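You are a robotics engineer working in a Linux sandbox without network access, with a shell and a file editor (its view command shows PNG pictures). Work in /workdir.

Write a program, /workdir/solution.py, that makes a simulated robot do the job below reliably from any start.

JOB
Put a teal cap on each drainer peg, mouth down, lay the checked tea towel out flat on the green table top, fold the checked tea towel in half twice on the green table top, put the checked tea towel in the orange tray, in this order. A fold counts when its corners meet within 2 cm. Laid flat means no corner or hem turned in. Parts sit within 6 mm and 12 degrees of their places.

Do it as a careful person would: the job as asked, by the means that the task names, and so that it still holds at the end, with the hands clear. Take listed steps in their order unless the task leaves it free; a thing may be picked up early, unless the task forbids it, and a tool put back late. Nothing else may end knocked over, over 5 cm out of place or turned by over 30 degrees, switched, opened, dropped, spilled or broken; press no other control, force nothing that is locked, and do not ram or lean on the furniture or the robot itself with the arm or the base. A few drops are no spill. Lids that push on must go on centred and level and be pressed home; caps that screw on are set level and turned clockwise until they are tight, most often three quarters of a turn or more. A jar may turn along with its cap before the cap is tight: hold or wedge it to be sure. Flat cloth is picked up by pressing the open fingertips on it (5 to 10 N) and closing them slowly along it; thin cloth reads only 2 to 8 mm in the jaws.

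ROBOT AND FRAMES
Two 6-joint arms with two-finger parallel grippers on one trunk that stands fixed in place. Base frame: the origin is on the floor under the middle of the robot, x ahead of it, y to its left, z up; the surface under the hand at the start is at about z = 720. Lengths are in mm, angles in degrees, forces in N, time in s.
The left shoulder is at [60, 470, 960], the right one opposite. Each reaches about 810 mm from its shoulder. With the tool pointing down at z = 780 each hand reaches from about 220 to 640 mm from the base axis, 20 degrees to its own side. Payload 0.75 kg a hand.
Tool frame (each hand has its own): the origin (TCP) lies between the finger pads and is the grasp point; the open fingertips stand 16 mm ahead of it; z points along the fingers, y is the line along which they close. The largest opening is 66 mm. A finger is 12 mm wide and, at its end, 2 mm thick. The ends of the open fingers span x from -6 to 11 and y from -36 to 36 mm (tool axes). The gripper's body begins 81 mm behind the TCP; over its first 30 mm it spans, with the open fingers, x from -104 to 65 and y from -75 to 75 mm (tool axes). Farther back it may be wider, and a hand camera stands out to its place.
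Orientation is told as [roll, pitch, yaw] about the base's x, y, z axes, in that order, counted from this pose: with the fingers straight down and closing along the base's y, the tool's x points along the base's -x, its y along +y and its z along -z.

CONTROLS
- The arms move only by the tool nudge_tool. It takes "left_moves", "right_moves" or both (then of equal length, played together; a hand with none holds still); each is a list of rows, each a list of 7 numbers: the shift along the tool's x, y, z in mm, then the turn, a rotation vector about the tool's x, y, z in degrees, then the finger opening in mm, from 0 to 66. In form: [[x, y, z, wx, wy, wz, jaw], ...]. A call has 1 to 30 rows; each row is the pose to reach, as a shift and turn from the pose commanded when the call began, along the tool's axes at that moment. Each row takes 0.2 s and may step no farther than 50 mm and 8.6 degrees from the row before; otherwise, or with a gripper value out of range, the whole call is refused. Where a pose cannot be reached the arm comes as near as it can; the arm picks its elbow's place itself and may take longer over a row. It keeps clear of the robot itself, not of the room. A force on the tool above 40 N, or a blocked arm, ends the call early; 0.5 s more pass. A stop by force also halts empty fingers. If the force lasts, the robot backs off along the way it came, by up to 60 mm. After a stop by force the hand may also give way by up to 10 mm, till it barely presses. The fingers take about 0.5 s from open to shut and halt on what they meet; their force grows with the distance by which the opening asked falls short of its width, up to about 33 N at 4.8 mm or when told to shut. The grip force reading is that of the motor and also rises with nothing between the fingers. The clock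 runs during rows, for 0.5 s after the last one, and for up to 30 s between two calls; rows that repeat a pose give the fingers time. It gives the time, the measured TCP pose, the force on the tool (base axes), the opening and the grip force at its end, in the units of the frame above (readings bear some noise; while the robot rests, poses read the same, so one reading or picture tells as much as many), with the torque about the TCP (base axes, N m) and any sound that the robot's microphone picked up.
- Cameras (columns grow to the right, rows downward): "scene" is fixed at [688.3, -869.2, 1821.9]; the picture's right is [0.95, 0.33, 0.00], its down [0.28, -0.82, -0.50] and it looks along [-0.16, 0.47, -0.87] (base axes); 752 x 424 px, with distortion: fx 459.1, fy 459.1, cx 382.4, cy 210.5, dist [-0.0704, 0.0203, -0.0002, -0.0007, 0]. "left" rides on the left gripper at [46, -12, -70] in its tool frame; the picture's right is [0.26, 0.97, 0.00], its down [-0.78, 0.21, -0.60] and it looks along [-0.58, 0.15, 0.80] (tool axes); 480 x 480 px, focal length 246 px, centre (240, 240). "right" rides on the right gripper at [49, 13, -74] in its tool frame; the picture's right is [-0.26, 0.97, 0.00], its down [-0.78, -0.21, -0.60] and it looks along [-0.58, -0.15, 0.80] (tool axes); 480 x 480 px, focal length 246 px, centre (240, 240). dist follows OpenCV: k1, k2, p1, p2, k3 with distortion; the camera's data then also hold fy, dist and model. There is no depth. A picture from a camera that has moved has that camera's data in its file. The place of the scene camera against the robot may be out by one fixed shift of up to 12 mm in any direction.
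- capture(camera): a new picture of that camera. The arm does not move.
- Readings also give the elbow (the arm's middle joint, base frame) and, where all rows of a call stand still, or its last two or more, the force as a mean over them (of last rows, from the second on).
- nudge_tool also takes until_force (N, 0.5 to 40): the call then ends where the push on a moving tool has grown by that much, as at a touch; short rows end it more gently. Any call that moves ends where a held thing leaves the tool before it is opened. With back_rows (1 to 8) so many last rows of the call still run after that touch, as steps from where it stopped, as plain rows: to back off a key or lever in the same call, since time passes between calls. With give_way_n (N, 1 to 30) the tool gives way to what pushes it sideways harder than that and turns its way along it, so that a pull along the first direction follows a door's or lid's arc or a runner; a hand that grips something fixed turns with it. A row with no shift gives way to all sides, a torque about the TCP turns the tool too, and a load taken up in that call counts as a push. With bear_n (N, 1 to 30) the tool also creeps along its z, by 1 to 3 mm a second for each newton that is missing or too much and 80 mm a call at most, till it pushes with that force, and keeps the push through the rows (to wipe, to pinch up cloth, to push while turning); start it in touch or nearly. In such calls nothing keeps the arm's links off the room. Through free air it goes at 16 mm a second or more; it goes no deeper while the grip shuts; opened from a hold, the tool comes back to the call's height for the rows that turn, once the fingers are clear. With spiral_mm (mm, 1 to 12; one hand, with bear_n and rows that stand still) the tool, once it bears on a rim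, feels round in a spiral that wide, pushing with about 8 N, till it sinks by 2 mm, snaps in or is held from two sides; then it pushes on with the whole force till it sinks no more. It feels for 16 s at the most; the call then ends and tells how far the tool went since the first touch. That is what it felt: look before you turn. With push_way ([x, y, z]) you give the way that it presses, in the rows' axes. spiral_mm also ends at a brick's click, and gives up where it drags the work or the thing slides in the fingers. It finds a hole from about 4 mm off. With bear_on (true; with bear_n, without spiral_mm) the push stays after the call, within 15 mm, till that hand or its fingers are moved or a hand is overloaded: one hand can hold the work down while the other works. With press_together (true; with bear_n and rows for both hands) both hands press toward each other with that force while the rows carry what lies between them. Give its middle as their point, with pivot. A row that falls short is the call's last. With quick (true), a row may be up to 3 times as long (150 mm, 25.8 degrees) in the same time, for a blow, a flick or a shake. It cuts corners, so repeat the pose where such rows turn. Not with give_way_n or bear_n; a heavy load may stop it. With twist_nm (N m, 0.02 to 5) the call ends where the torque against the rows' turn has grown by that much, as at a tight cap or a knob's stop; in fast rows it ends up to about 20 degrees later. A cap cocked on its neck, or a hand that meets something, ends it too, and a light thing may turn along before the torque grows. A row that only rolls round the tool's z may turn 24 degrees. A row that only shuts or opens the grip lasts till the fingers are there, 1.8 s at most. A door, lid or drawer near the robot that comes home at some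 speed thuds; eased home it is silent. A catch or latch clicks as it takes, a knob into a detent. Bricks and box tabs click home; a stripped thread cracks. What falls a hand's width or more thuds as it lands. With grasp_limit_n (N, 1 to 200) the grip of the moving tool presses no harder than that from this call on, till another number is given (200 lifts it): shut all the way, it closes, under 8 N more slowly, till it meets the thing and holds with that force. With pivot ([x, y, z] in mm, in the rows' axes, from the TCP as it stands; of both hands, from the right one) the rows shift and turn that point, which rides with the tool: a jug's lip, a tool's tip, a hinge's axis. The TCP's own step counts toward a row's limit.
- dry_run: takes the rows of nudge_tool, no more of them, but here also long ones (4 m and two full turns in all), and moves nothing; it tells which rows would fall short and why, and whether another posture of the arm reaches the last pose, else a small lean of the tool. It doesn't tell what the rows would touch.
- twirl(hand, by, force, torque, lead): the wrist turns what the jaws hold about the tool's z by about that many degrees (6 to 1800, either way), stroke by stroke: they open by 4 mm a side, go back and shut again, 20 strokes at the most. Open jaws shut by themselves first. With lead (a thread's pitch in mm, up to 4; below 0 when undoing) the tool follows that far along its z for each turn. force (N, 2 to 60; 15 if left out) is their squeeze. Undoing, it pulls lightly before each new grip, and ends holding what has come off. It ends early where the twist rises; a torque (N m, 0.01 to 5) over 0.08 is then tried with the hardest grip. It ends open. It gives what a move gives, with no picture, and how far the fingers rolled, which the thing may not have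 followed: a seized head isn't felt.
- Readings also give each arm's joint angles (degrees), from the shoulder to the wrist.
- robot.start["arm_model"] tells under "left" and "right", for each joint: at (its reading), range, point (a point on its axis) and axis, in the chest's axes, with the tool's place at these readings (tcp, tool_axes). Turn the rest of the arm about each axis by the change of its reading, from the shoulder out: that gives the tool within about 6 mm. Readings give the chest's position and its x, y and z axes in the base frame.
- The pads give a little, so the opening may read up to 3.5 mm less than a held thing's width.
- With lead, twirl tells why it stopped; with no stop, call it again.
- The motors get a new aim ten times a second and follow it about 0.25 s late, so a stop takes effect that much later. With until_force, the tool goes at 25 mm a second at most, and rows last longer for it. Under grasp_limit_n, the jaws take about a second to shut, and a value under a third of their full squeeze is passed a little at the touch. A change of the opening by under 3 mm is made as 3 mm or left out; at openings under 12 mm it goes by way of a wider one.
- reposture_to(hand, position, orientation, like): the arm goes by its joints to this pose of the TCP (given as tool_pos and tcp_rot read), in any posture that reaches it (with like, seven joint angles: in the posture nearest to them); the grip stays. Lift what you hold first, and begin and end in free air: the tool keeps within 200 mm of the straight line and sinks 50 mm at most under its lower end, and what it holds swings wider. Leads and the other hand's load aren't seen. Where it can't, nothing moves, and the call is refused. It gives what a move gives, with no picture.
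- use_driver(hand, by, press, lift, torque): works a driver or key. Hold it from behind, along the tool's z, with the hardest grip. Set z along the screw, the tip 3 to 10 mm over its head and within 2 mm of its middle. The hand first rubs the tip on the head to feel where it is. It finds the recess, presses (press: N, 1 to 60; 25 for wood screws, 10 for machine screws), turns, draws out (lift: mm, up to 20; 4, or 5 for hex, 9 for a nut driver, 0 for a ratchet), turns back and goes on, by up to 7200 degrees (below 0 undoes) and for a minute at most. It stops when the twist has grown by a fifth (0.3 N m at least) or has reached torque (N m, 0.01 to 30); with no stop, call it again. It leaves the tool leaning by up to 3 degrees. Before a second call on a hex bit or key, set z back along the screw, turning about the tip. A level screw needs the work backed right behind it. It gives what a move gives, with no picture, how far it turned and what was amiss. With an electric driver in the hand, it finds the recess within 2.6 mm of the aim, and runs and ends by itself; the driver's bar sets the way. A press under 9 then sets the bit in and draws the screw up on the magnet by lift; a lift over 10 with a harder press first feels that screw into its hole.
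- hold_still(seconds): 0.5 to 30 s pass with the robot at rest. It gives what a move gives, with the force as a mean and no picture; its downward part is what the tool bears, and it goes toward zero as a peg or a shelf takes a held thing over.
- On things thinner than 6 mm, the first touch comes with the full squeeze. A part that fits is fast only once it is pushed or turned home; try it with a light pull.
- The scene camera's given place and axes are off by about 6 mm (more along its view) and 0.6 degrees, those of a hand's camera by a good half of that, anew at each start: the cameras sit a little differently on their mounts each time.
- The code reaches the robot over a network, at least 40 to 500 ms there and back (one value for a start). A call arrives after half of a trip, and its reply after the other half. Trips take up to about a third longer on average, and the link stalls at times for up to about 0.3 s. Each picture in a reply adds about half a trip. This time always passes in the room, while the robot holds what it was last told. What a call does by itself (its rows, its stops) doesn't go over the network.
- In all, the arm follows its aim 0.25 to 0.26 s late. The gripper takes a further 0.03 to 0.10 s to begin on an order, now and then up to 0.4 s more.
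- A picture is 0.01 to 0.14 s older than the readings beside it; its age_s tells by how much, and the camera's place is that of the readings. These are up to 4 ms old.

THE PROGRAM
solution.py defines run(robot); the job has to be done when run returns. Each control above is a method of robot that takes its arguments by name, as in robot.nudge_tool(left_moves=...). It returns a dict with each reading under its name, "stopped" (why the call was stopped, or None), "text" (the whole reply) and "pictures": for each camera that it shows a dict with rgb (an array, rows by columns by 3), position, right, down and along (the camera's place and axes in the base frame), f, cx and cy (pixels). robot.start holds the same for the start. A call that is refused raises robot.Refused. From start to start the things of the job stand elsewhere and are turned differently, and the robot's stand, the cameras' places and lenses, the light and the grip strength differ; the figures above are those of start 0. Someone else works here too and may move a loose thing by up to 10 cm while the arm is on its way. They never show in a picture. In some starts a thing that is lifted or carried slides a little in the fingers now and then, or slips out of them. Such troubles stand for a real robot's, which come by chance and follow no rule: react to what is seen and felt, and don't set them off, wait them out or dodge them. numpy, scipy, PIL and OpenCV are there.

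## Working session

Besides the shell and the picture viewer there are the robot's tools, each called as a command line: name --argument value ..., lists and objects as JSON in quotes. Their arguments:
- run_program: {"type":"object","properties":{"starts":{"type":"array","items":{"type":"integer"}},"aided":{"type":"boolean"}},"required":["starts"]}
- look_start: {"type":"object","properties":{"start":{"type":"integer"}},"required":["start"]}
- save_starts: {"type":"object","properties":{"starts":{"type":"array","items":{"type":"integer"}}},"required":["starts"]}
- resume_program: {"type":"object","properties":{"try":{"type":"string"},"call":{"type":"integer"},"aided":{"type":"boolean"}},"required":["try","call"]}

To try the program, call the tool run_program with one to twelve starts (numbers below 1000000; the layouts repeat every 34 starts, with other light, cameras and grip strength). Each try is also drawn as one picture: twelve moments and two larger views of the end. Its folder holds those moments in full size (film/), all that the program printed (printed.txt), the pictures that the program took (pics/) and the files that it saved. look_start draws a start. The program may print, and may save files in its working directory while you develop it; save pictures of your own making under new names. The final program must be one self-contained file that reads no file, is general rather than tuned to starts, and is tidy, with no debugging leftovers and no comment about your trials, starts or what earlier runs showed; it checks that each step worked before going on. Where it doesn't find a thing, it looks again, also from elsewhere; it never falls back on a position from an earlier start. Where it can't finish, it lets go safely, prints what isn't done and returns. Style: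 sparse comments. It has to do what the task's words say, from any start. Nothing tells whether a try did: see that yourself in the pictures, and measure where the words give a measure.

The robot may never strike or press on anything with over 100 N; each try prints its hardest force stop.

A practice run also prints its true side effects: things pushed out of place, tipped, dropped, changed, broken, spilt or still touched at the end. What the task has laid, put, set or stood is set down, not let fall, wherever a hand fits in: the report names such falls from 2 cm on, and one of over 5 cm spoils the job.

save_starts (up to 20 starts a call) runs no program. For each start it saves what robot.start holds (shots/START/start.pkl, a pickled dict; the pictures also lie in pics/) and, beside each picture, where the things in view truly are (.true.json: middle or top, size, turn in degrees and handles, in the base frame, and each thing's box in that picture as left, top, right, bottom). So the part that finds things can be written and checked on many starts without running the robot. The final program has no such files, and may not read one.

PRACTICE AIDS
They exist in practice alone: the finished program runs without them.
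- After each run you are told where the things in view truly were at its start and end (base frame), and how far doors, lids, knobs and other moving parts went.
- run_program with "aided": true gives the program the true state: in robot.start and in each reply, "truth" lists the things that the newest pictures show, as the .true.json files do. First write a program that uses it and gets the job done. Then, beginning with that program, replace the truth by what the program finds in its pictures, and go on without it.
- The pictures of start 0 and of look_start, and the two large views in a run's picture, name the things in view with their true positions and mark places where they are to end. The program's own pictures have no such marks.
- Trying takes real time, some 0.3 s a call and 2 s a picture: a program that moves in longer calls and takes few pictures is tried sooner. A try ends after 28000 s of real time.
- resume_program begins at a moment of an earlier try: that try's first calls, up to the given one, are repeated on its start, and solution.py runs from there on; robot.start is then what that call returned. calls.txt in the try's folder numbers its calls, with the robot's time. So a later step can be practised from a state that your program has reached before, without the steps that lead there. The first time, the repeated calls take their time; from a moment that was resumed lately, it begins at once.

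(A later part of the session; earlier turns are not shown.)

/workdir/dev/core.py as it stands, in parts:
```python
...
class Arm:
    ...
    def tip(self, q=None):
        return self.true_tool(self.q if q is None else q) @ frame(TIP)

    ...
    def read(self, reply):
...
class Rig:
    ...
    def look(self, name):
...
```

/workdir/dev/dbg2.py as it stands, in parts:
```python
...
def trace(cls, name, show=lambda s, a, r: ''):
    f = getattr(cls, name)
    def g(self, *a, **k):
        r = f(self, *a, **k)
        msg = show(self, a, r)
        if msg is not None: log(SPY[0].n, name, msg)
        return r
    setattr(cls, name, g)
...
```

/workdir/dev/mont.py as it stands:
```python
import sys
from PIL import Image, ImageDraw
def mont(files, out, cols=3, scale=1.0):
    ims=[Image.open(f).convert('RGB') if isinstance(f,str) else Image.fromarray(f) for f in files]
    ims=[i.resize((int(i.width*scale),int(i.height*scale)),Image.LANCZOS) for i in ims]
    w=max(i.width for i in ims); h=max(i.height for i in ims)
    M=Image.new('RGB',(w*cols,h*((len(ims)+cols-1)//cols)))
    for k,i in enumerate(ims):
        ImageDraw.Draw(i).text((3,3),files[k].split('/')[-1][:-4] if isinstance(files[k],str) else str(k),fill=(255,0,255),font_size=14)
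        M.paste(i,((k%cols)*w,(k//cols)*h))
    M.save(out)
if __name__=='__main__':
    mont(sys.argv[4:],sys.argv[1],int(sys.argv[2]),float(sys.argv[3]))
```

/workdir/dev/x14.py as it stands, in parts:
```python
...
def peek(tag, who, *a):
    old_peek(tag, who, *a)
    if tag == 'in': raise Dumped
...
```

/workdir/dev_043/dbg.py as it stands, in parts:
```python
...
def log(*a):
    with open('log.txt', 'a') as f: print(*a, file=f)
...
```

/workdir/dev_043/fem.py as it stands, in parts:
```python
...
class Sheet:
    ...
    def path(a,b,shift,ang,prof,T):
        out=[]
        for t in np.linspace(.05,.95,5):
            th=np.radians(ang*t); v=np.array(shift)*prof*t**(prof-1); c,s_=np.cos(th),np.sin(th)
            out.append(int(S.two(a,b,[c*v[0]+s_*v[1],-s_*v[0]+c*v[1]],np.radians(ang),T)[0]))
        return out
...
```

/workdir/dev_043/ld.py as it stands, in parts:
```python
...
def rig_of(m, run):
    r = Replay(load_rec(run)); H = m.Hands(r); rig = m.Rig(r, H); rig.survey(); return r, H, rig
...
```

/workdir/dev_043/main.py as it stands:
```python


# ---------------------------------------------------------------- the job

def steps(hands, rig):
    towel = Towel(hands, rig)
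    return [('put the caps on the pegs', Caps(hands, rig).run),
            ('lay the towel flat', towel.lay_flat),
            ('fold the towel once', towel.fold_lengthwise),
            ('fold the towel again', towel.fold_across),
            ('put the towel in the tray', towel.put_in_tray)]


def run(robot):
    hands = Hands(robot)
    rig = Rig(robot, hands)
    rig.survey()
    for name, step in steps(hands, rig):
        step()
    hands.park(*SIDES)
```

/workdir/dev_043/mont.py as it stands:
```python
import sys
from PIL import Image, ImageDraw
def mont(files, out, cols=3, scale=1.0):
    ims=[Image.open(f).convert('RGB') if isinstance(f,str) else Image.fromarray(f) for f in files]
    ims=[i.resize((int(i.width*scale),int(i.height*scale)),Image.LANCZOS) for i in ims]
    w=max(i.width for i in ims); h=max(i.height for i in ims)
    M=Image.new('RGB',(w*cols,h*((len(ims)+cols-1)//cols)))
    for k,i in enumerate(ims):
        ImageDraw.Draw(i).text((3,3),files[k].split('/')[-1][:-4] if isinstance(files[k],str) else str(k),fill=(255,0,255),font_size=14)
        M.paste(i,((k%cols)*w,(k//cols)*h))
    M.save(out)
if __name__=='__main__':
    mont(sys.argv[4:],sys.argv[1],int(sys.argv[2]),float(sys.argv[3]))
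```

```bash
cd /workdir && export OMP_NUM_THREADS=1 && cat > dev/trace_pics.py <<'E'
"""collects the left pictures after the trace, after the clamp and after the lift, with the true corners in the tip frame"""
import sys,glob,re; sys.path.insert(0,'/workdir/dev')
from ld import *
src=''.join(l for l in open('/workdir/dev/core.py') if not l.strip().startswith('peek(')); m=type(sys)('m'); exec(src,m.__dict__)
for d in sys.argv[1:]:
    run=d.rstrip('/').split('/')[-1]; out='/workdir/runs/%s/trace.pkl'%run
    if os.path.exists(out): continue
    L=open('/workdir/runs/%s/log.txt'%run).read(); F=re.findall(r'lifted .* (\d+)\n',L)
    if not F: continue
    r,H,rig=rig_of(m,run); R=r.R; n1=int(F[-1])
    N=[n for n in range(n1+1) if R[n][0]=='capture' and R[n][1]['camera']=='left'][-3:]
    board=np.array(next(x for x in R[0][2]['truth'] if x['name']=='draining board')['centre'][:2]); V=[]
    while r.n<n1:
        name,kw,q=R[r.n+1]
        if r.n+1 in N:
            v=rig.look('left'); tip=H['left'].tip(); t=next(t for t in q['truth'] if 'towel' in t['name']); C=np.array(t['own_corners'])+[*rig.board[:2]-board,0]
            C=C[np.argsort(-C[:,2])[:2]]; C=(C-tip[:3,3])@tip[:3,:3]
            V.append(dict(rgb=v.rgb,T=np.linalg.inv(tip)@v.T,f=v.f,centre=v.centre,C=C[np.argsort(-C[:,0])],w=H['left'].width,hidden=v.hidden,pale=v.pale,tip=tip,right=H['right'].tip()))
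        else:
            r.n+=1
            if q and 'left_width' in q:
                for a in H.arms.values(): a.read(q)
    pickle.dump(V,open(out,'wb'))
E
(python3 dev/trace_pics.py runs/068_start* runs/062_start* runs/060_start* runs/046_start20[0-5]  & python3 dev/trace_pics.py runs/063_start* runs/061_start* runs/059_start* runs/046_start20[6-9] runs/046_start21*; wait) 2>&1 | tail; cat > /tmp/v.py <<'E'
import pickle,cv2,numpy as np,sys
T=[]
for s in (262,266,264,260,261,270):
    V=pickle.load(open('/workdir/runs/068_start%d/trace.pkl'%s,'rb'))
    for v in (V[0],V[2]):
        im=np.clip(v['rgb']*(215/np.percentile(v['rgb'],97)),0,255).astype('u1')[...,::-1].copy()
        P=(v['C']-v['T'][:3,3])@v['T'][:3,:3]; uv=P[:,:2]/P[:,2:]*v['f']+v['centre']
        for p in uv: cv2.circle(im,tuple(p.astype(int)),4,(0,0,255),1)
        cv2.putText(im,'%d %s'%(s,v['C'].round().astype(int).tolist()),(3,14),0,.45,(255,0,255),1); T.append(im)
cv2.imwrite('/workdir/v/m.png',np.vstack([np.hstack(T[i:i+4]) for i in range(0,12,4)]))
E
python3 /tmp/v.py
```

```text
(no output)
```

View /workdir/v/m.png

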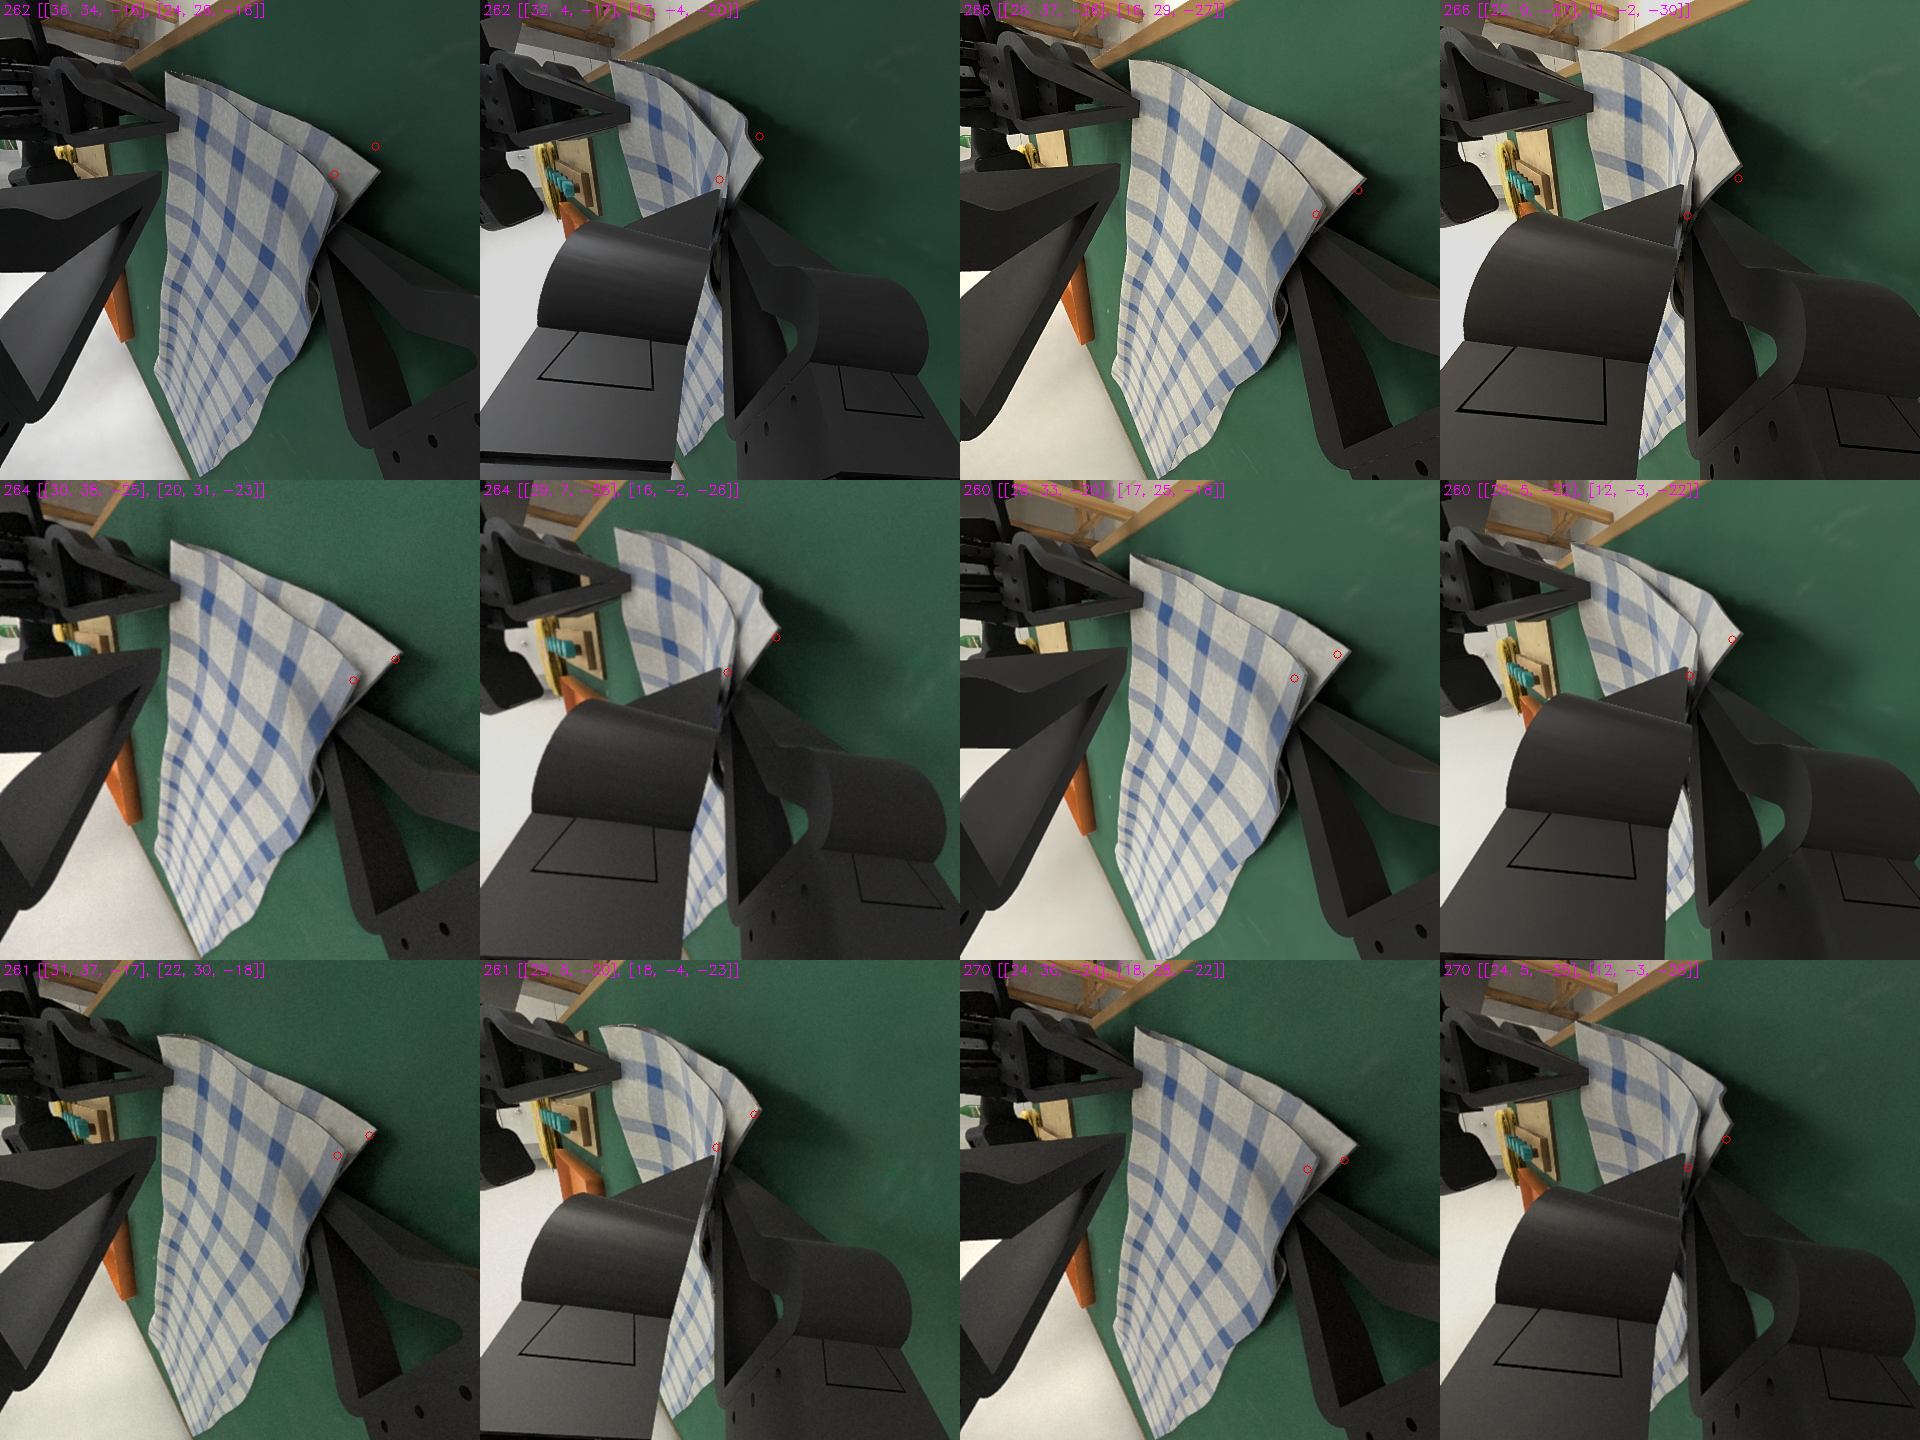

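```bash
cd /workdir && cat final.sh b.sh && wc -l dev/core.py dev/caps.py dev/cloth.py dev/fold.py dev/main.py && cat dev/fold.py
```

```text
#!/bin/bash
cd /workdir/dev; cat core.py caps.py cloth.py fold.py main.py | grep -v '^ *peek(' > ../solution.py; python3 -m py_compile ../solution.py; python3 -m pyflakes ../solution.py; wc -l ../solution.py; date
#!/bin/bash
cd /workdir; ./build.sh core.py caps.py cloth.py fold.py main.py dbg.py dbg2.py "$@" && python3 -m pyflakes solution.py 2>/dev/null | grep -v "redefinition\|imported but" | head
  757 dev/core.py
  245 dev/caps.py
  321 dev/cloth.py
  226 dev/fold.py
   40 dev/main.py
 1589 total

    def close_up(self, sides, z):
        return Cloth([self.rig.look(side) for side in sides], self.rig, z, 0)

    def lay_out_strip(self):
        """Turns the strip so that both hands can point at its near end from the sides; gives its corners."""
        goal = np.array([527., 22., -18.])
        for _ in range(6):
            cloth = self.inspect()
            place = cloth.fit(STRIP)
            place[2] = wrap(place[2] + 60, 180) - 60
            if (np.abs(place - goal) < [20, 25, 7]).all():
                return self.outline(STRIP, cloth)[1]
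            if abs(place[2]) > 45:
                self.swivel(cloth, np.r_[place[:2], place[2] % 180], goal + [-5, 0, 180], (130, -40), .3)
            else:
                self.swivel(cloth, place, goal, (130, 40))
        raise Trouble('the folded towel does not slide into place')

    def lead(self, legs):
        """Runs both hands through legs of poses, taking out after each leg what the left one has strayed."""
        stray = np.zeros(3)
        for left, right in legs:
            if not self.hands.drag({'left': [shifted(T, -stray) for T in left], 'right': right}, dict.fromkeys(SIDES, 0)):
                raise Trouble('a finger has caught on the table')
            stray += .6 * (self.hands['left'].tip()[:3, 3] - left[-1][:3, 3])
            peek('lead', self.left, left[-1])

    def trace_hem(self, bend, corner, spot, u):
        """The right hand raises the crease; the left one's lower finger enters under the end and runs along it to the spot."""
        left, right, n = self.left, self.right, across(u)
        crease = right.arm.tip()[:2, 3]

        def tent(t):
            return right.at(crease + t * (12 * n + 8 * u), 17 + 36 * t, right.way(crease, n, 12 + 6 * t), 36 - 21 * t)

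        def on_end(c, a):
            return bend + c * unit(corner - bend) + a * u

        def stance(p, askew):
            way = heading(bearing(-n) + askew * wrap(bearing(left.way(p, u)) - bearing(-n)))
            return way, 37, 20 * askew, 66

        c, d = 48, 22
        outside = on_end(c + 12, -22)
        self.hands.follow({'right': [tent(0), tent(1)]}, 10)
        self.hands.move('left', left.at(outside + 30 * n, 90, left.way(outside, u, 25), 50, 0, 66), jaw=66)
        left.feel_table(outside, *stance(outside, 1))
        self.hands.move('left', left.at(outside, 8, *stance(outside, 1)), 4)
        peek('raised', left)
        stops = np.array([[*outside, 8, 1, 1], [*on_end(c + 6, -8), 2.5, 1, 1], [*on_end(c, 13), 2.5, 1, 1],
                          [*on_end(c + 30, d), 3, 1, 1], [*on_end(norm(corner - bend) - 45, d + 3), 4, .6, 1],
                          [*spot - 8 * n, 4, 0, .4], [*spot, 3, 0, 0]])
        legs = [np.linspace(a, b, 6 + 3 * (b[4] < 1))[1:] for a, b in zip(stops, stops[1:])]
        self.lead([([left.at(s[:2], s[2], *stance(s[:2], s[4])) for s in leg], [tent(s[3]) for s in leg]) for leg in legs])
        return left.clamp(spot, 3, 9, -n, 37)

    def carry(self, holds, u, stops, step):
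        """Moves both hands, pointing at each other, through stops: (along, height, slope, flip)."""
        self.hands.follow({hand.side: [hand.at(p + a * u, h, hand.way(p + a * u, hand.sign * across(u), 18), slope,
                                               min(flip, 174 - 4 * hand.sign)) for a, h, slope, flip in stops]
                           for hand, p in zip((self.left, self.right), holds)}, step)

    def release(self, holds, u):
        """One hand after the other lowers its hold, opens a little and draws its fingers out, the left one under the corner."""
        for hand, spot, height, askew in ((self.right, holds[1], 21, 0), (self.left, holds[0], 13, .9)):
            way, flipped = hand.sign * across(u), hand.arm.tip()[:2, 0] @ u > 0
            stance = hand.way(spot, way, 18), 41 - 3 * hand.sign, (174 - 4 * hand.sign) * flipped
            self.hands.move(hand.side, hand.at(spot, height, *stance), 8, settle=1.2 if hand is self.left else 0)
            peek('down', hand)
            self.hands.set_jaws({hand.side: 14}, 3)
            peek('open', hand)
            self.hands.follow({hand.side: [hand.at(spot - out * way + askew * flipped * on * u, height + up, *stance)
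                                           for out, on, up in ((28, 28, 2), (52, 36, 55))]}, 10)
        peek('laid', self.left)

    def withdraw(self, centre, stances):
        self.hands.follow({hand.side: [hand.at(centre - [40, 170 * hand.sign], 180, heading(90 * hand.sign), slope, flip)
                                       for slope, flip in stances] for hand in (self.left, self.right)})

    def take_end(self):
        """Takes the strip's near end by its crease and by its open corners; gives the holds, these two spots and the strip's way."""
        for _ in range(4):
            corners = self.lay_out_strip()
            u = unit(corners[1] - corners[0] + corners[2] - corners[3])
            n = across(u)
            self.hands.follow({hand.side: [hand.at(p + 55 * (u - hand.sign * n), 130, heading(90 * hand.sign), 65)]
                               for hand, p in ((self.left, corners[3]), (self.right, corners[0]))}, jaws=dict.fromkeys(SIDES, 66))
            hems, tube = self.close_up(['left'], 724), self.close_up(['right'], 727)
            corner, bend = hems.corner_near(corners[3], n - u, 25), tube.corner_near(corners[0], -n - u, 25)
            peek('found', self, corner, bend, u)
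            if corner is None or bend is None:
                continue
            crease = tube.edge(bend + 30 * u + 40 * n, -n)
            way = self.right.way(crease, n, 12)
            if self.right.scoop(crease, way, 10, 13, 35, 44) <= 1:
                self.right.let_go(crease, way)
                continue
            peek('crease', self.right)
            width = self.trace_hem(bend, corner, hems.edge(corner + 34 * u - 40 * n, n) - 23 * n, u)
            peek('clamped', self.left)
            holds = np.array([self.hands[s].tip()[:2, 3] for s in SIDES]) + [0 * n, 6 * n]
            self.carry(holds, u, [(0, 48, 38, 0)], 12)
            flap = self.flap() if width > 1 else 0
            if flap > 18:
                return holds, corner, bend, u, flap
            self.release(holds, u)
        raise Trouble('the end of the folded towel cannot be taken')

    def flap(self):
        """How far the corner stands out beside the left fingers; 0 if a layer has stayed on the table."""
        view, tip = self.rig.look('left'), self.left.arm.tip()
        eye = apply(np.linalg.inv(tip), view.T[:3, 3])
        rays = view.rays(pixels(morph(view.pale & ~view.hidden, cv2.MORPH_OPEN, 1))) @ tip[:3, :3]
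        points = (eye + rays * (-22 - eye[2]) / rays[:, 2:])[:, :2]
        points = points[(np.abs(points - [28, 4]) < 22).all(1)]
        peek('lifted', self.left, view, points[points[:, 1] > points[:, 1].max() - .5, 0].mean() if len(points) and points[:, 1].max() < 19 else None)
        if not len(points) or points[:, 1].max() > 19:
            return 0
        return points[points[:, 1] > points[:, 1].max() - .5, 0].mean()

    def fold_across(self):
        """Carries the near end up, which draws the far end in, then over and down onto the far end."""
        holds, corner, bend, u, flap = self.take_end()
        n = across(u)
        back = (270 - holds[:, 0].min()) / u[0]
        self.carry(holds, u, [(max(back, 0) + 8, 130, 22, 45), (back, 285, 15, 85)], 20)
        self.check_hold(SIDES)
        far = corner + (back + 272) * u + 19 * n
        for stops in ([(20, 185, 15, 100), (80, 145, 22, 112), (140, 100, 26, 120)], [(165, 88, 26, 122)]):
            self.carry(holds + back * u, u, stops, 20)
            seen = self.close_up(SIDES, 724)
            found = seen.corner_near(far, u + n, 50)
            end = None if found is None else seen.corner_near(found - 152 * n - 3 * u, u - n, 20)
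            if end is not None:
                break
        peek('high', self, far, found, end)
        far = far if found is None else found
        along, apart = (holds[1] - corner) @ u, (holds[0] - holds[1]) @ n
        peek('mirror', self, along, (holds[0] - corner) @ u, apart)
        u = -heading(bearing(bend - corner) + bearing(-152 * n - 4 * u if end is None else end - far) - bearing(u))
        self.land(far - np.outer([6.3 + .8 * flap, along - 1], u) - np.outer([30, apart + 28], across(u)), u, far)

    def land(self, holds, u, far):
        """Lowers the carried end onto the far one, aiming anew at that one's corner from close by."""
        self.carry(holds, u, [(-16, 70, 37, 178), (-5, 34, 42, 178)], 12)
        found = self.close_up(['left'], 722.5).corner_near(far, u + across(u), 35)
        peek('low', self, far, found, u)
        holds = holds + (0 if found is None else found - far)
        self.carry(holds, u, [(-2, 21, 42, 178)], 8)
        self.release(holds, u)
        self.withdraw(holds.mean(0), ((40, 150), (60, 100), (70, 50), (70, 0)))
        self.middle = holds.mean(0) - 60 * u

    def fold_again(self):
        if self.folds() == 1:
            self.fold_across()
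        if self.folds() != 2:
            raise Trouble('the second fold has not come out')

    def take_packet(self):
        """Turns the folded towel's crease toward the tray and takes it there with the right hand."""
        goal, climb = np.array([518., 90., 75.]), 2.5
        for _ in range(6):
            cloth = self.inspect()
            place = cloth.fit(PACKET)
            place[2] = wrap(place[2] - 45, 180) + 45
            if (np.abs(place - goal) > [30, 25, 13]).any():
                self.swivel(cloth, place, goal, (75, 40))
                continue
            v = heading(place[2])
            spot = place[:2] - PACKET[0] / 2 * v
            self.hands.park('left')
            self.hands.move('right', self.right.at(spot - 50 * v + 20 * across(v), 110, v, 60), jaw=66)
            crease = self.close_up(['right'], 732).edge(spot + 40 * v, -v)
            peek('packet', self, crease - spot, v)
            if norm(crease - spot) > 20:
                continue
            if self.right.scoop(crease, v, 20, 19, 28, 66, climb) > 2:
                return v
            self.right.let_go(crease, v)
            climb = 0
        raise Trouble('the folded towel cannot be taken')

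    def draw_into_tray(self):
        """Draws the folded towel by its crease over the rim and along the tray."""
        v, right = self.take_packet(), self.right
        peek('taken', right)
        scene = [self.rig.look('scene')]
        if not self.rig.tray_in_place(scene) and not self.rig.locate_tray(scene):
            raise Trouble('the tray is not in sight')
        start, centre, y = right.arm.tip()[:2, 3], self.rig.tray[:2], heading(self.rig.tray[2] % 180)
        aside = (centre - start - 200 * v) @ across(y) * across(y)
        self.hands.move('right', right.at(start - 12 * v, 48, v, 40), 15)
        self.check_hold(['right'])
        self.hands.follow({'right': [right.at(centre + a * y + k * aside, 100, y, slope)
                                     for a, k, slope in ((170, 1 / 4, 50), (60, 1 / 8, 52))]}, 15)
        peek('rim', right)
        self.hands.follow({'right': [right.at(centre + a * y, h, y, slope)
                                     for a, h, slope in ((-30, 80, 52), (-80, 40, 55), (-112, 20, 58))]}, 12)
        peek('in', right)
        jaws = [8, 16, 24, 30]
        self.hands.drag({'right': [right.at(centre - 112 * y, 20, y, 58, 0, w) for w in jaws]}, {'right': 0}, {'right': jaws})
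        self.hands.follow({'right': [right.at(centre - a * y, h, y, slope, 0, 30)
                                     for a, h, slope in ((131, 32, 62), (145, 65, 62), (150, 130, 70))]}, 10)

    def in_tray(self):
        """Looks down on the tray; gives the share of the folded towel that lies in it, and whether none hangs out."""
        views = []
        for offset, z in (([-120, 0], 930), ([-140, 90], 1000), ([-140, -90], 1000)):
            self.hands.move('right', self.right.arm.eased(pose([*self.rig.tray[:2] + offset, z], 0, -5)), 40, 66)
            views += [self.rig.look('right'), self.rig.look('scene')]
            if self.rig.tray_in_place(views) or self.rig.locate_tray(views):
                cloth = Cloth(views, self.rig, 735.)
                inside = depth_inside(cloth.points, rectangle(self.rig.tray, TRAY_SIZE)) > -15
                return inside.sum() * cloth.plan.step ** 2 / PACKET.prod(), inside.all()
        raise Trouble('the tray is not in sight')

    def put_away(self):
        share, whole = self.in_tray()
        if share < .02:
            self.draw_into_tray()
            share, whole = self.in_tray()
            peek('end', self.right, share, whole)
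        if share < .6 or not whole:
            raise Trouble('the towel does not lie in the tray')
```

```bash
cd /workdir && cat dev/main.py && cat dev/tab3.py && cat dev/trace_pics.py && cat /tmp/q.py
```

```text
# ---------------------------------------------------------------- the job

def steps(hands, rig):
    caps, towel = Caps(hands, rig), Towel(hands, rig)
    return [('find the table, the drainer and the tray', rig.survey),
            ('put a cap on each peg', caps.run),
            ('lay the towel flat', towel.lay_flat),
            ('fold the towel in half', towel.fold_once),
            ('fold it in half again', towel.fold_again),
            ('put it in the tray', towel.put_away),
            ('see that the caps are still on', caps.run),
            ('bring the hands clear', lambda: hands.park(*SIDES))]


def attempt(action):
    """Gives what kept the action from its end, or None."""
    try:
        action()
    except Exception as trouble:
        peek('trouble', trouble)
        return trouble
    return None


def run(robot):
    hands = Hands(robot)
    todo = steps(hands, Rig(robot, hands))
    for i, (_, step) in enumerate(todo):
        for _ in range(3):
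            trouble = attempt(step)
            if trouble is None:
                break
            for action in (hands.set_down, hands.back_out, hands.unwind):
                attempt(action)
        else:
            print('Not done: %s (%s).' % ('; '.join(name for name, _ in todo[i:]), trouble))
            return
    print('The job is done.')
import sys; sys.path.insert(0,'/workdir/dev')
from crease import *
H={'046':(8,.75),'059':(8,.75),'060':(16.5,.5),'061':(17.5,.5),'062':(4.5,.9)}
H.update(eval(open('/workdir/dev/holds.txt').read()))
def rel(P,o,u): return (np.array(P)[...,:2]-o[:2])@np.array([u,[-u[1],u[0]]]).T
D=[]
for run in H:
  for d in sorted(glob.glob('/workdir/runs/%s_start*'%run)):
    L=open(d+'/log.txt').read(); S=[s for s in seq(d.split('/')[-1]) if s[2]]
    if '  end [[' not in L: continue
    g=lambda tag:np.array(eval(re.findall(r'  %s (\[\[.*?\]\])'%tag,L)[-1]))
    n=int(re.findall(r'lifted .* (\d+)\n',L)[-1]); F=re.findall(r'FOUND.*theta (\S+) corner (\[.*?\]) bend (\[.*?\])',L)[-1]
    flap=float(re.findall(r'flap (\S+)',L)[-1]); hold=H[run][0]+H[run][1]*flap
    th=float(F[0]); u=np.array([np.cos(np.radians(th)),np.sin(np.radians(th))])
    flat=[s for s in S if s[0]<n and s[1]=='scene'][-1][2]; own=np.array(flat['own_corners']); k=np.argsort(own[:,:2]@u)
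    near=rel(flat['corners'],own[k[0]],u); bend=near[np.argmin(near@[1,1])]
    hi=[s for s in S if s[0]>n][0][2]; own=np.array(hi['own_corners']); R=rel(hi['corners'],own[k[3]],u); e1=R[np.argmin(np.linalg.norm(R-[-5,-153],axis=1))]
    Hh=re.findall(r'high guess (\[.*?\]) found (None|\[.*?\]) end (None|\[.*?\])',L)[-1]
    seen=(-3 if run<'062' else -4) if Hh[2]=='None' else eval(Hh[2])[0]-eval(Hh[1])[0]
    m=re.findall(r"mirror (\[.*?\]) (\{.*\})",L); V=eval(m[-1][1]) if m else {}
    hold+=V.get('c',0)
    eR=(-V['k'] if m else 34-hold)
    eRt=eR+.8*(seen-e1[0])+.8*((eval(F[2])[0]-eval(F[1])[0])-bend[0])
    P=[s for s in S if s[2]['lies_open']<.35 and np.array(s[2]['own_corners'])[:,2].max()<730 and s[2]['centre'][1]>-100 and s[1]=='scene']
    a=shape(P[0][2]); E=np.array(S[-1][2]['own_corners']); gap=np.linalg.norm(E[:,None]-E,axis=-1).max()
    T=np.array(P[0][2]['own_corners']); T2=np.array(P[-1][2]['own_corners']); tg=min(np.linalg.norm(X[:,None]-X,axis=-1).max() for X in (T,T2))
    D.append(dict(run=int(run),s=int(d.split('start')[1]),flap=flap,hold=hold,eR=eR,eRt=eRt,do=g('down')[0,0],di=g('down')[1,0],lo=g('laid')[0,0],li=g('laid')[1,0],lx=g('laid')[0,1],eo=g('end')[0,0],ei=g('end')[1,0],ex=g('end')[0,1],cr=a[0][1][0],mid=a[2][0],gap=gap,tg=tg,w=float(re.findall(r'taken \[\[.*?\]\] (\S+)',L)[-1]),low=run>='061' or (run=='060' and int(d.split('start')[1])>=218),ac=V.get('x',31)))
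X={k:np.array([d[k] for d in D],float) for k in D[0]}
np.set_printoptions(precision=2,suppress=True,linewidth=160)
def reg(y,*cols,sel=None):
    sel=np.ones(len(D),bool) if sel is None else sel
    Y=eval(y,{},X)[sel]; A=np.c_[np.ones(len(D)),np.array([eval(c,{},X) for c in cols]).T][sel]; b=np.linalg.lstsq(A,Y,rcond=None)[0]; s=np.sqrt(((Y-A@b)**2).sum()/(len(Y)-len(b)))
    se=s*np.sqrt(np.diag(np.linalg.inv(A.T@A))); print(y,'=',' '.join('%+.2f(%.2f)%s'%(x,e,c) for x,e,c in zip(b,se,['']+['*(%s)'%c for c in cols])),'sd %.2f'%s,'n',len(Y))
if __name__=='__main__':
    reg('(eo+ei)/2','flap-28','hold-30','eR','low')
    reg('(eo+ei)/2','flap-28','hold-30','eRt','low')
    reg('(eo+ei)/2','flap-28','hold-30','eRt','low','w>5')
    reg('(eo+ei)/2','di+18','eRt','low','w>5')
    reg('(eo+ei)/2','mid+113','low','w>5')
    reg('mid','flap-28','hold-30','eRt','low'); reg('cr','flap-28','hold-30','eRt','low'); reg('lo','flap-28','hold-30','eRt','low'); reg('li','flap-28','hold-30','eRt','low'); reg('lx','flap-28','hold-30','eRt','low')
    reg('ex','lx','w>5','eo+10')
    print('tray ok',(X['gap']<=20).mean(),'table ok',(X['tg']<=20).mean())
"""collects the left pictures after the trace, after the clamp and after the lift, with the true corners in the tip frame"""
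import sys,glob,re; sys.path.insert(0,'/workdir/dev')
from ld import *
src=''.join(l for l in open('/workdir/dev/core.py') if not l.strip().startswith('peek(')); m=type(sys)('m'); exec(src,m.__dict__)
for d in sys.argv[1:]:
    run=d.rstrip('/').split('/')[-1]; out='/workdir/runs/%s/trace.pkl'%run
    if os.path.exists(out): continue
    L=open('/workdir/runs/%s/log.txt'%run).read(); F=re.findall(r'lifted .* (\d+)\n',L)
    if not F: continue
    r,H,rig=rig_of(m,run); R=r.R; n1=int(F[-1])
    N=[n for n in range(n1+1) if R[n][0]=='capture' and R[n][1]['camera']=='left'][-3:]
    board=np.array(next(x for x in R[0][2]['truth'] if x['name']=='draining board')['centre'][:2]); V=[]
    while r.n<n1:
        name,kw,q=R[r.n+1]
        if r.n+1 in N:
            v=rig.look('left'); tip=H['left'].tip(); t=next(t for t in q['truth'] if 'towel' in t['name']); C=np.array(t['own_corners'])+[*rig.board[:2]-board,0]
            C=C[np.argsort(-C[:,2])[:2]]; C=(C-tip[:3,3])@tip[:3,:3]
            V.append(dict(rgb=v.rgb,T=np.linalg.inv(tip)@v.T,f=v.f,centre=v.centre,C=C[np.argsort(-C[:,0])],w=H['left'].width,hidden=v.hidden,pale=v.pale,tip=tip,right=H['right'].tip()))
        else:
            r.n+=1
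            if q and 'left_width' in q:
                for a in H.arms.values(): a.read(q)
    pickle.dump(V,open(out,'wb'))
import sys; sys.path.insert(0,'/workdir/dev')
from tab3 import *
for d in sorted(D,key=lambda d:d['flap']):
    print(d['run'],d['s'],'flap %.1f hold %.1f eRt %.1f'%(d['flap'],d['hold'],d['eRt']),'down',d['do'],d['di'],'laid',d['lo'],d['li'],d['lx'],'end',d['eo'],d['ei'],d['ex'],'gap %.0f tg %.0f w %.1f'%(d['gap'],d['tg'],d['w']))
```

```bash
cd /workdir && export OMP_NUM_THREADS=1 && cat dev/holds.txt && python3 /tmp/q.py | sort -k1,1n -k2,2n | tail -50 && cat dev/traces.py | head -120
```

```text
{'063':(6.3,.8),'068':(6.3,.8)}60 221 flap 35.8 hold 34.4 eRt -1.2 down 6 -13 laid 5 -9 -12 end -9 -8 -1 gap 14 tg 16 w 3.5
60 222 flap 29.7 hold 31.4 eRt 2.3 down 0 -18 laid 3 -9 -5 end -9 -8 6 gap 13 tg 12 w 4.0
60 223 flap 31.9 hold 32.5 eRt 4.1 down 1 -17 laid 3 -12 -12 end -7 -10 -2 gap 12 tg 17 w 3.7
61 224 flap 30.3 hold 32.6 eRt 5.0 down -1 -20 laid 3 -13 -10 end -12 -19 1 gap 19 tg 19 w 3.0
61 225 flap 26.0 hold 30.5 eRt 5.2 down 1 -20 laid 4 -13 -10 end -10 -12 -1 gap 14 tg 18 w 3.2
61 226 flap 27.2 hold 31.1 eRt 7.8 down 2 -17 laid 2 -15 -5 end 4 -1 -1 gap 21 tg 16 w 8.3
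61 227 flap 19.9 hold 27.4 eRt -2.3 down -4 -25 laid -6 -20 1 end -24 -28 10 gap 29 tg 20 w 2.6
61 228 flap 26.0 hold 30.5 eRt 4.3 down 0 -23 laid 4 -16 -5 end -19 -32 5 gap 32 tg 19 w 3.2
61 229 flap 29.0 hold 32.0 eRt 0.2 down 0 -19 laid 1 -16 -6 end -12 -16 3 gap 16 tg 17 w 3.2
61 230 flap 25.0 hold 30.0 eRt 6.6 down -3 -25 laid 0 -17 -5 end -25 -28 5 gap 28 tg 17 w 2.9
61 231 flap 25.1 hold 30.1 eRt 5.2 down -4 -25 laid 1 -15 -5 end -17 -28 5 gap 28 tg 16 w 3.1
61 232 flap 27.0 hold 31.0 eRt -0.9 down -2 -20 laid 1 -12 -3 end -13 -13 10 gap 17 tg 13 w 5.6
61 233 flap 25.6 hold 30.3 eRt 2.0 down 1 -19 laid 3 -11 -8 end -13 -13 6 gap 15 tg 18 w 3.2
61 234 flap 28.6 hold 31.8 eRt -0.0 down -4 -24 laid -3 -22 -6 end -9 -13 0 gap 14 tg 22 w 2.9
61 235 flap 33.6 hold 34.3 eRt 5.1 down 2 -12 laid 3 -12 -6 end -9 -9 5 gap 13 tg 11 w 3.7
62 236 flap 23.7 hold 25.8 eRt -3.5 down -1 -19 laid 5 -10 -6 end -3 -9 3 gap 17 tg 19 w 8.2
62 237 flap 30.2 hold 31.7 eRt -1.0 down -2 -21 laid -6 -15 3 end -13 -15 11 gap 17 tg 16 w 3.5
62 238 flap 27.8 hold 29.5 eRt -3.7 down -1 -18 laid 1 -13 -4 end -10 -13 7 gap 15 tg 14 w 3.6
62 239 flap 29.6 hold 31.1 eRt -8.2 down 1 -20 laid 0 -14 -4 end -18 -23 5 gap 23 tg 14 w 2.6
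62 240 flap 14.7 hold 17.7 eRt -1.7 down -1 -22 laid 6 -10 -5 end -8 -20 4 gap 22 tg 20 w 2.5
62 242 flap 34.2 hold 35.3 eRt -2.3 down 1 -21 laid -1 -16 -10 end -9 -16 -6 gap 18 tg 18 w 2.9
62 243 flap 30.4 hold 31.9 eRt -1.2 down -1 -22 laid 0 -15 -9 end -18 -21 3 gap 21 tg 16 w 11.2
62 244 flap 27.7 hold 29.4 eRt 0.6 down 1 -19 laid 4 -14 -8 end -11 -13 4 gap 16 tg 19 w 2.9
62 245 flap 23.3 hold 25.5 eRt -4.9 down 4 -17 laid 4 -10 -2 end -13 -12 13 gap 19 tg 14 w 6.3
62 246 flap 34.2 hold 35.3 eRt 0.9 down -1 -17 laid -4 -13 1 end -12 -14 8 gap 15 tg 12 w 3.6
62 247 flap 32.5 hold 33.8 eRt -1.2 down -1 -19 laid 4 -10 -11 end -8 -9 4 gap 14 tg 18 w 6.5
63 248 flap 30.6 hold 30.8 eRt 2.8 down 2 -15 laid 1 -9 -1 end -11 -11 9 gap 15 tg 12 w 3.0
63 249 flap 26.9 hold 27.8 eRt -1.1 down 3 -16 laid 4 -9 -6 end -10 -10 7 gap 14 tg 14 w 3.0
63 250 flap 26.3 hold 27.3 eRt 3.5 down 2 -17 laid 1 -15 -6 end -20 -22 10 gap 23 tg 15 w 10.7
63 251 flap 28.1 hold 28.8 eRt 2.2 down 1 -17 laid 0 -12 -3 end -12 -12 9 gap 15 tg 14 w 4.1
63 252 flap 25.1 hold 26.4 eRt -1.0 down 3 -20 laid 5 -12 -10 end -12 -24 2 gap 24 tg 25 w 2.9
63 253 flap 29.0 hold 29.5 eRt -2.9 down 1 -19 laid 2 -12 -2 end -10 -13 10 gap 15 tg 12 w 8.3
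63 254 flap 28.9 hold 29.4 eRt 2.5 down -5 -22 laid 2 -10 -11 end -11 -12 5 gap 13 tg 15 w 3.4
63 255 flap 28.3 hold 28.9 eRt 0.2 down 0 -16 laid 1 -12 -3 end -10 -10 9 gap 14 tg 12 w 3.1
63 256 flap 27.3 hold 28.1 eRt -2.1 down 3 -16 laid 2 -11 -6 end -10 -11 0 gap 13 tg 12 w 3.8
63 257 flap 26.6 hold 27.6 eRt 1.5 down 2 -17 laid 1 -12 -1 end -11 -12 8 gap 14 tg 13 w 2.7
63 258 flap 26.4 hold 27.4 eRt 4.1 down 0 -21 laid 4 -12 -5 end -17 -22 8 gap 22 tg 16 w 3.0
63 259 flap 28.0 hold 28.7 eRt 1.3 down 2 -20 laid -2 -16 -2 end -23 -27 9 gap 28 tg 17 w 3.0
68 260 flap 28.5 hold 29.1 eRt -3.2 down -1 -20 laid 5 -11 -9 end -10 -11 2 gap 16 tg 19 w 2.1
68 261 flap 31.6 hold 31.6 eRt 5.0 down 1 -12 laid 3 -6 -9 end -7 -7 -1 gap 9 tg 16 w 3.9
68 262 flap 26.5 hold 27.5 eRt -0.9 down 0 -20 laid 2 -15 -9 end -13 -23 0 gap 23 tg 18 w 2.6
68 263 flap 25.3 hold 26.5 eRt 1.5 down 2 -17 laid 3 -13 -5 end -11 -14 6 gap 15 tg 15 w 2.4
68 264 flap 30.3 hold 30.5 eRt 0.6 down 2 -17 laid 4 -10 -1 end -15 -12 12 gap 20 tg 17 w 2.1
68 265 flap 27.2 hold 28.1 eRt -2.4 down 1 -18 laid 2 -13 -5 end -12 -13 4 gap 15 tg 15 w 2.8
68 266 flap 24.0 hold 25.5 eRt 5.5 down 1 -18 laid 6 -8 -1 end 1 -8 11 gap 21 tg 17 w 3.7
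68 267 flap 29.7 hold 30.1 eRt 6.6 down 1 -17 laid 2 -14 -8 end -9 -12 3 gap 15 tg 15 w 3.5
68 268 flap 22.5 hold 24.3 eRt -2.7 down 3 -7 laid 7 -2 2 end 3 0 9 gap 20 tg 19 w 10.0
68 269 flap 29.3 hold 29.7 eRt 1.3 down -1 -10 laid 5 -5 -4 end -9 -9 5 gap 11 tg 17 w 3.6
68 270 flap 26.3 hold 27.3 eRt 0.8 down 0 -17 laid 1 -11 0 end -13 -12 10 gap 17 tg 15 w 4.4
68 271 flap 29.3 hold 29.7 eRt 1.9 down 0 -17 laid 4 -9 -6 end -9 -9 6 gap 12 tg 17 w 3.2
trace(Rig, 'locate_tray', lambda s, a, r: fmt(s.tray - s.table))
trace(Caps, 'take_stock', lambda s, a, r: (r[0], len(r[1]), truth_line('caps')) if len(r[0]) in (0, ) or len(r[0]) != len(r[1]) else None)
trace(Caps, 'pick', lambda s, a, r: None if r else (r, s.arm.width, truth_line('caps')))
def show_held(s, a, r):
    c = min((t for t in SPY[0].truth or [] if 'bottle' in t['name']), key=lambda t: norm(t['centre'] - s.arm.tip()[:3, 3]), default=None)
    s.heldlog = getattr(s, 'heldlog', []) + [(round(r[0, 3], 1), c and c['tilt'])]
    return None
trace(Caps, 'held', show_held)
def show_put(s, a, r):
    h, s.heldlog = getattr(s, 'heldlog', []), []
    return None if len(h) == 1 and abs(h[0][0]) < 3 and (h[0][1] or 0) < 3 and s.arm.width > 40 else str(h).replace('np.float64', '')
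trace(Caps, 'put', show_put)
trace(Towel, 'inspect', snap_cloth)
trace(Cloth, 'change', lambda s, a, r: r if r > 100 else None)
trace(Towel, 'pinch', lambda s, a, r: [(s.hands[k].width, s.hands.pressed[k]) for k, T in a[0].items()])
old_follow = Hands.follow
def new_follow(self, paths, step=30., jaws=None, settle=0.):
    n0 = SPY[0].n; old_follow(self, paths, step, jaws, settle)
    if step <= 8 and list(paths) == ['right'] and norm(self['right'].tip()[:2, 3] - self['right'].goal[:2, 3]) > 3:
        a = self['right']; log('      f', SPY[0].n, 'calls', SPY[0].n - n0, 'z', ri(a.goal[2, 3]), 'miss', fmt(a.tip()[:3, 3] - a.goal[:3, 3]), 'Fz', a.force[2])
Hands.follow = new_follow

FIRST = 0
trace(Towel, 'smooth', lambda s, a, r: (int(a[2]), ri(a[3])))
old_press = Hands.press
def new_press(self, goals, force):
    r = old_press(self, goals, force); self.pressed = {s: ri(self[s].tip()[:3, 3] - T[:3, 3]) + [round(self[s].force[2])] for s, T in goals.items()}; return r
Hands.press = new_press
LAST = 9

trace(Towel, 'folds', lambda s, a, r: str(r))
trace(Rig, 'tray_in_place', lambda s, a, r: None if r else 'TRAY MOVED')
trace(Rig, 'calibrate', lambda s, a, r: fmt(np.array(r) * 10))
```

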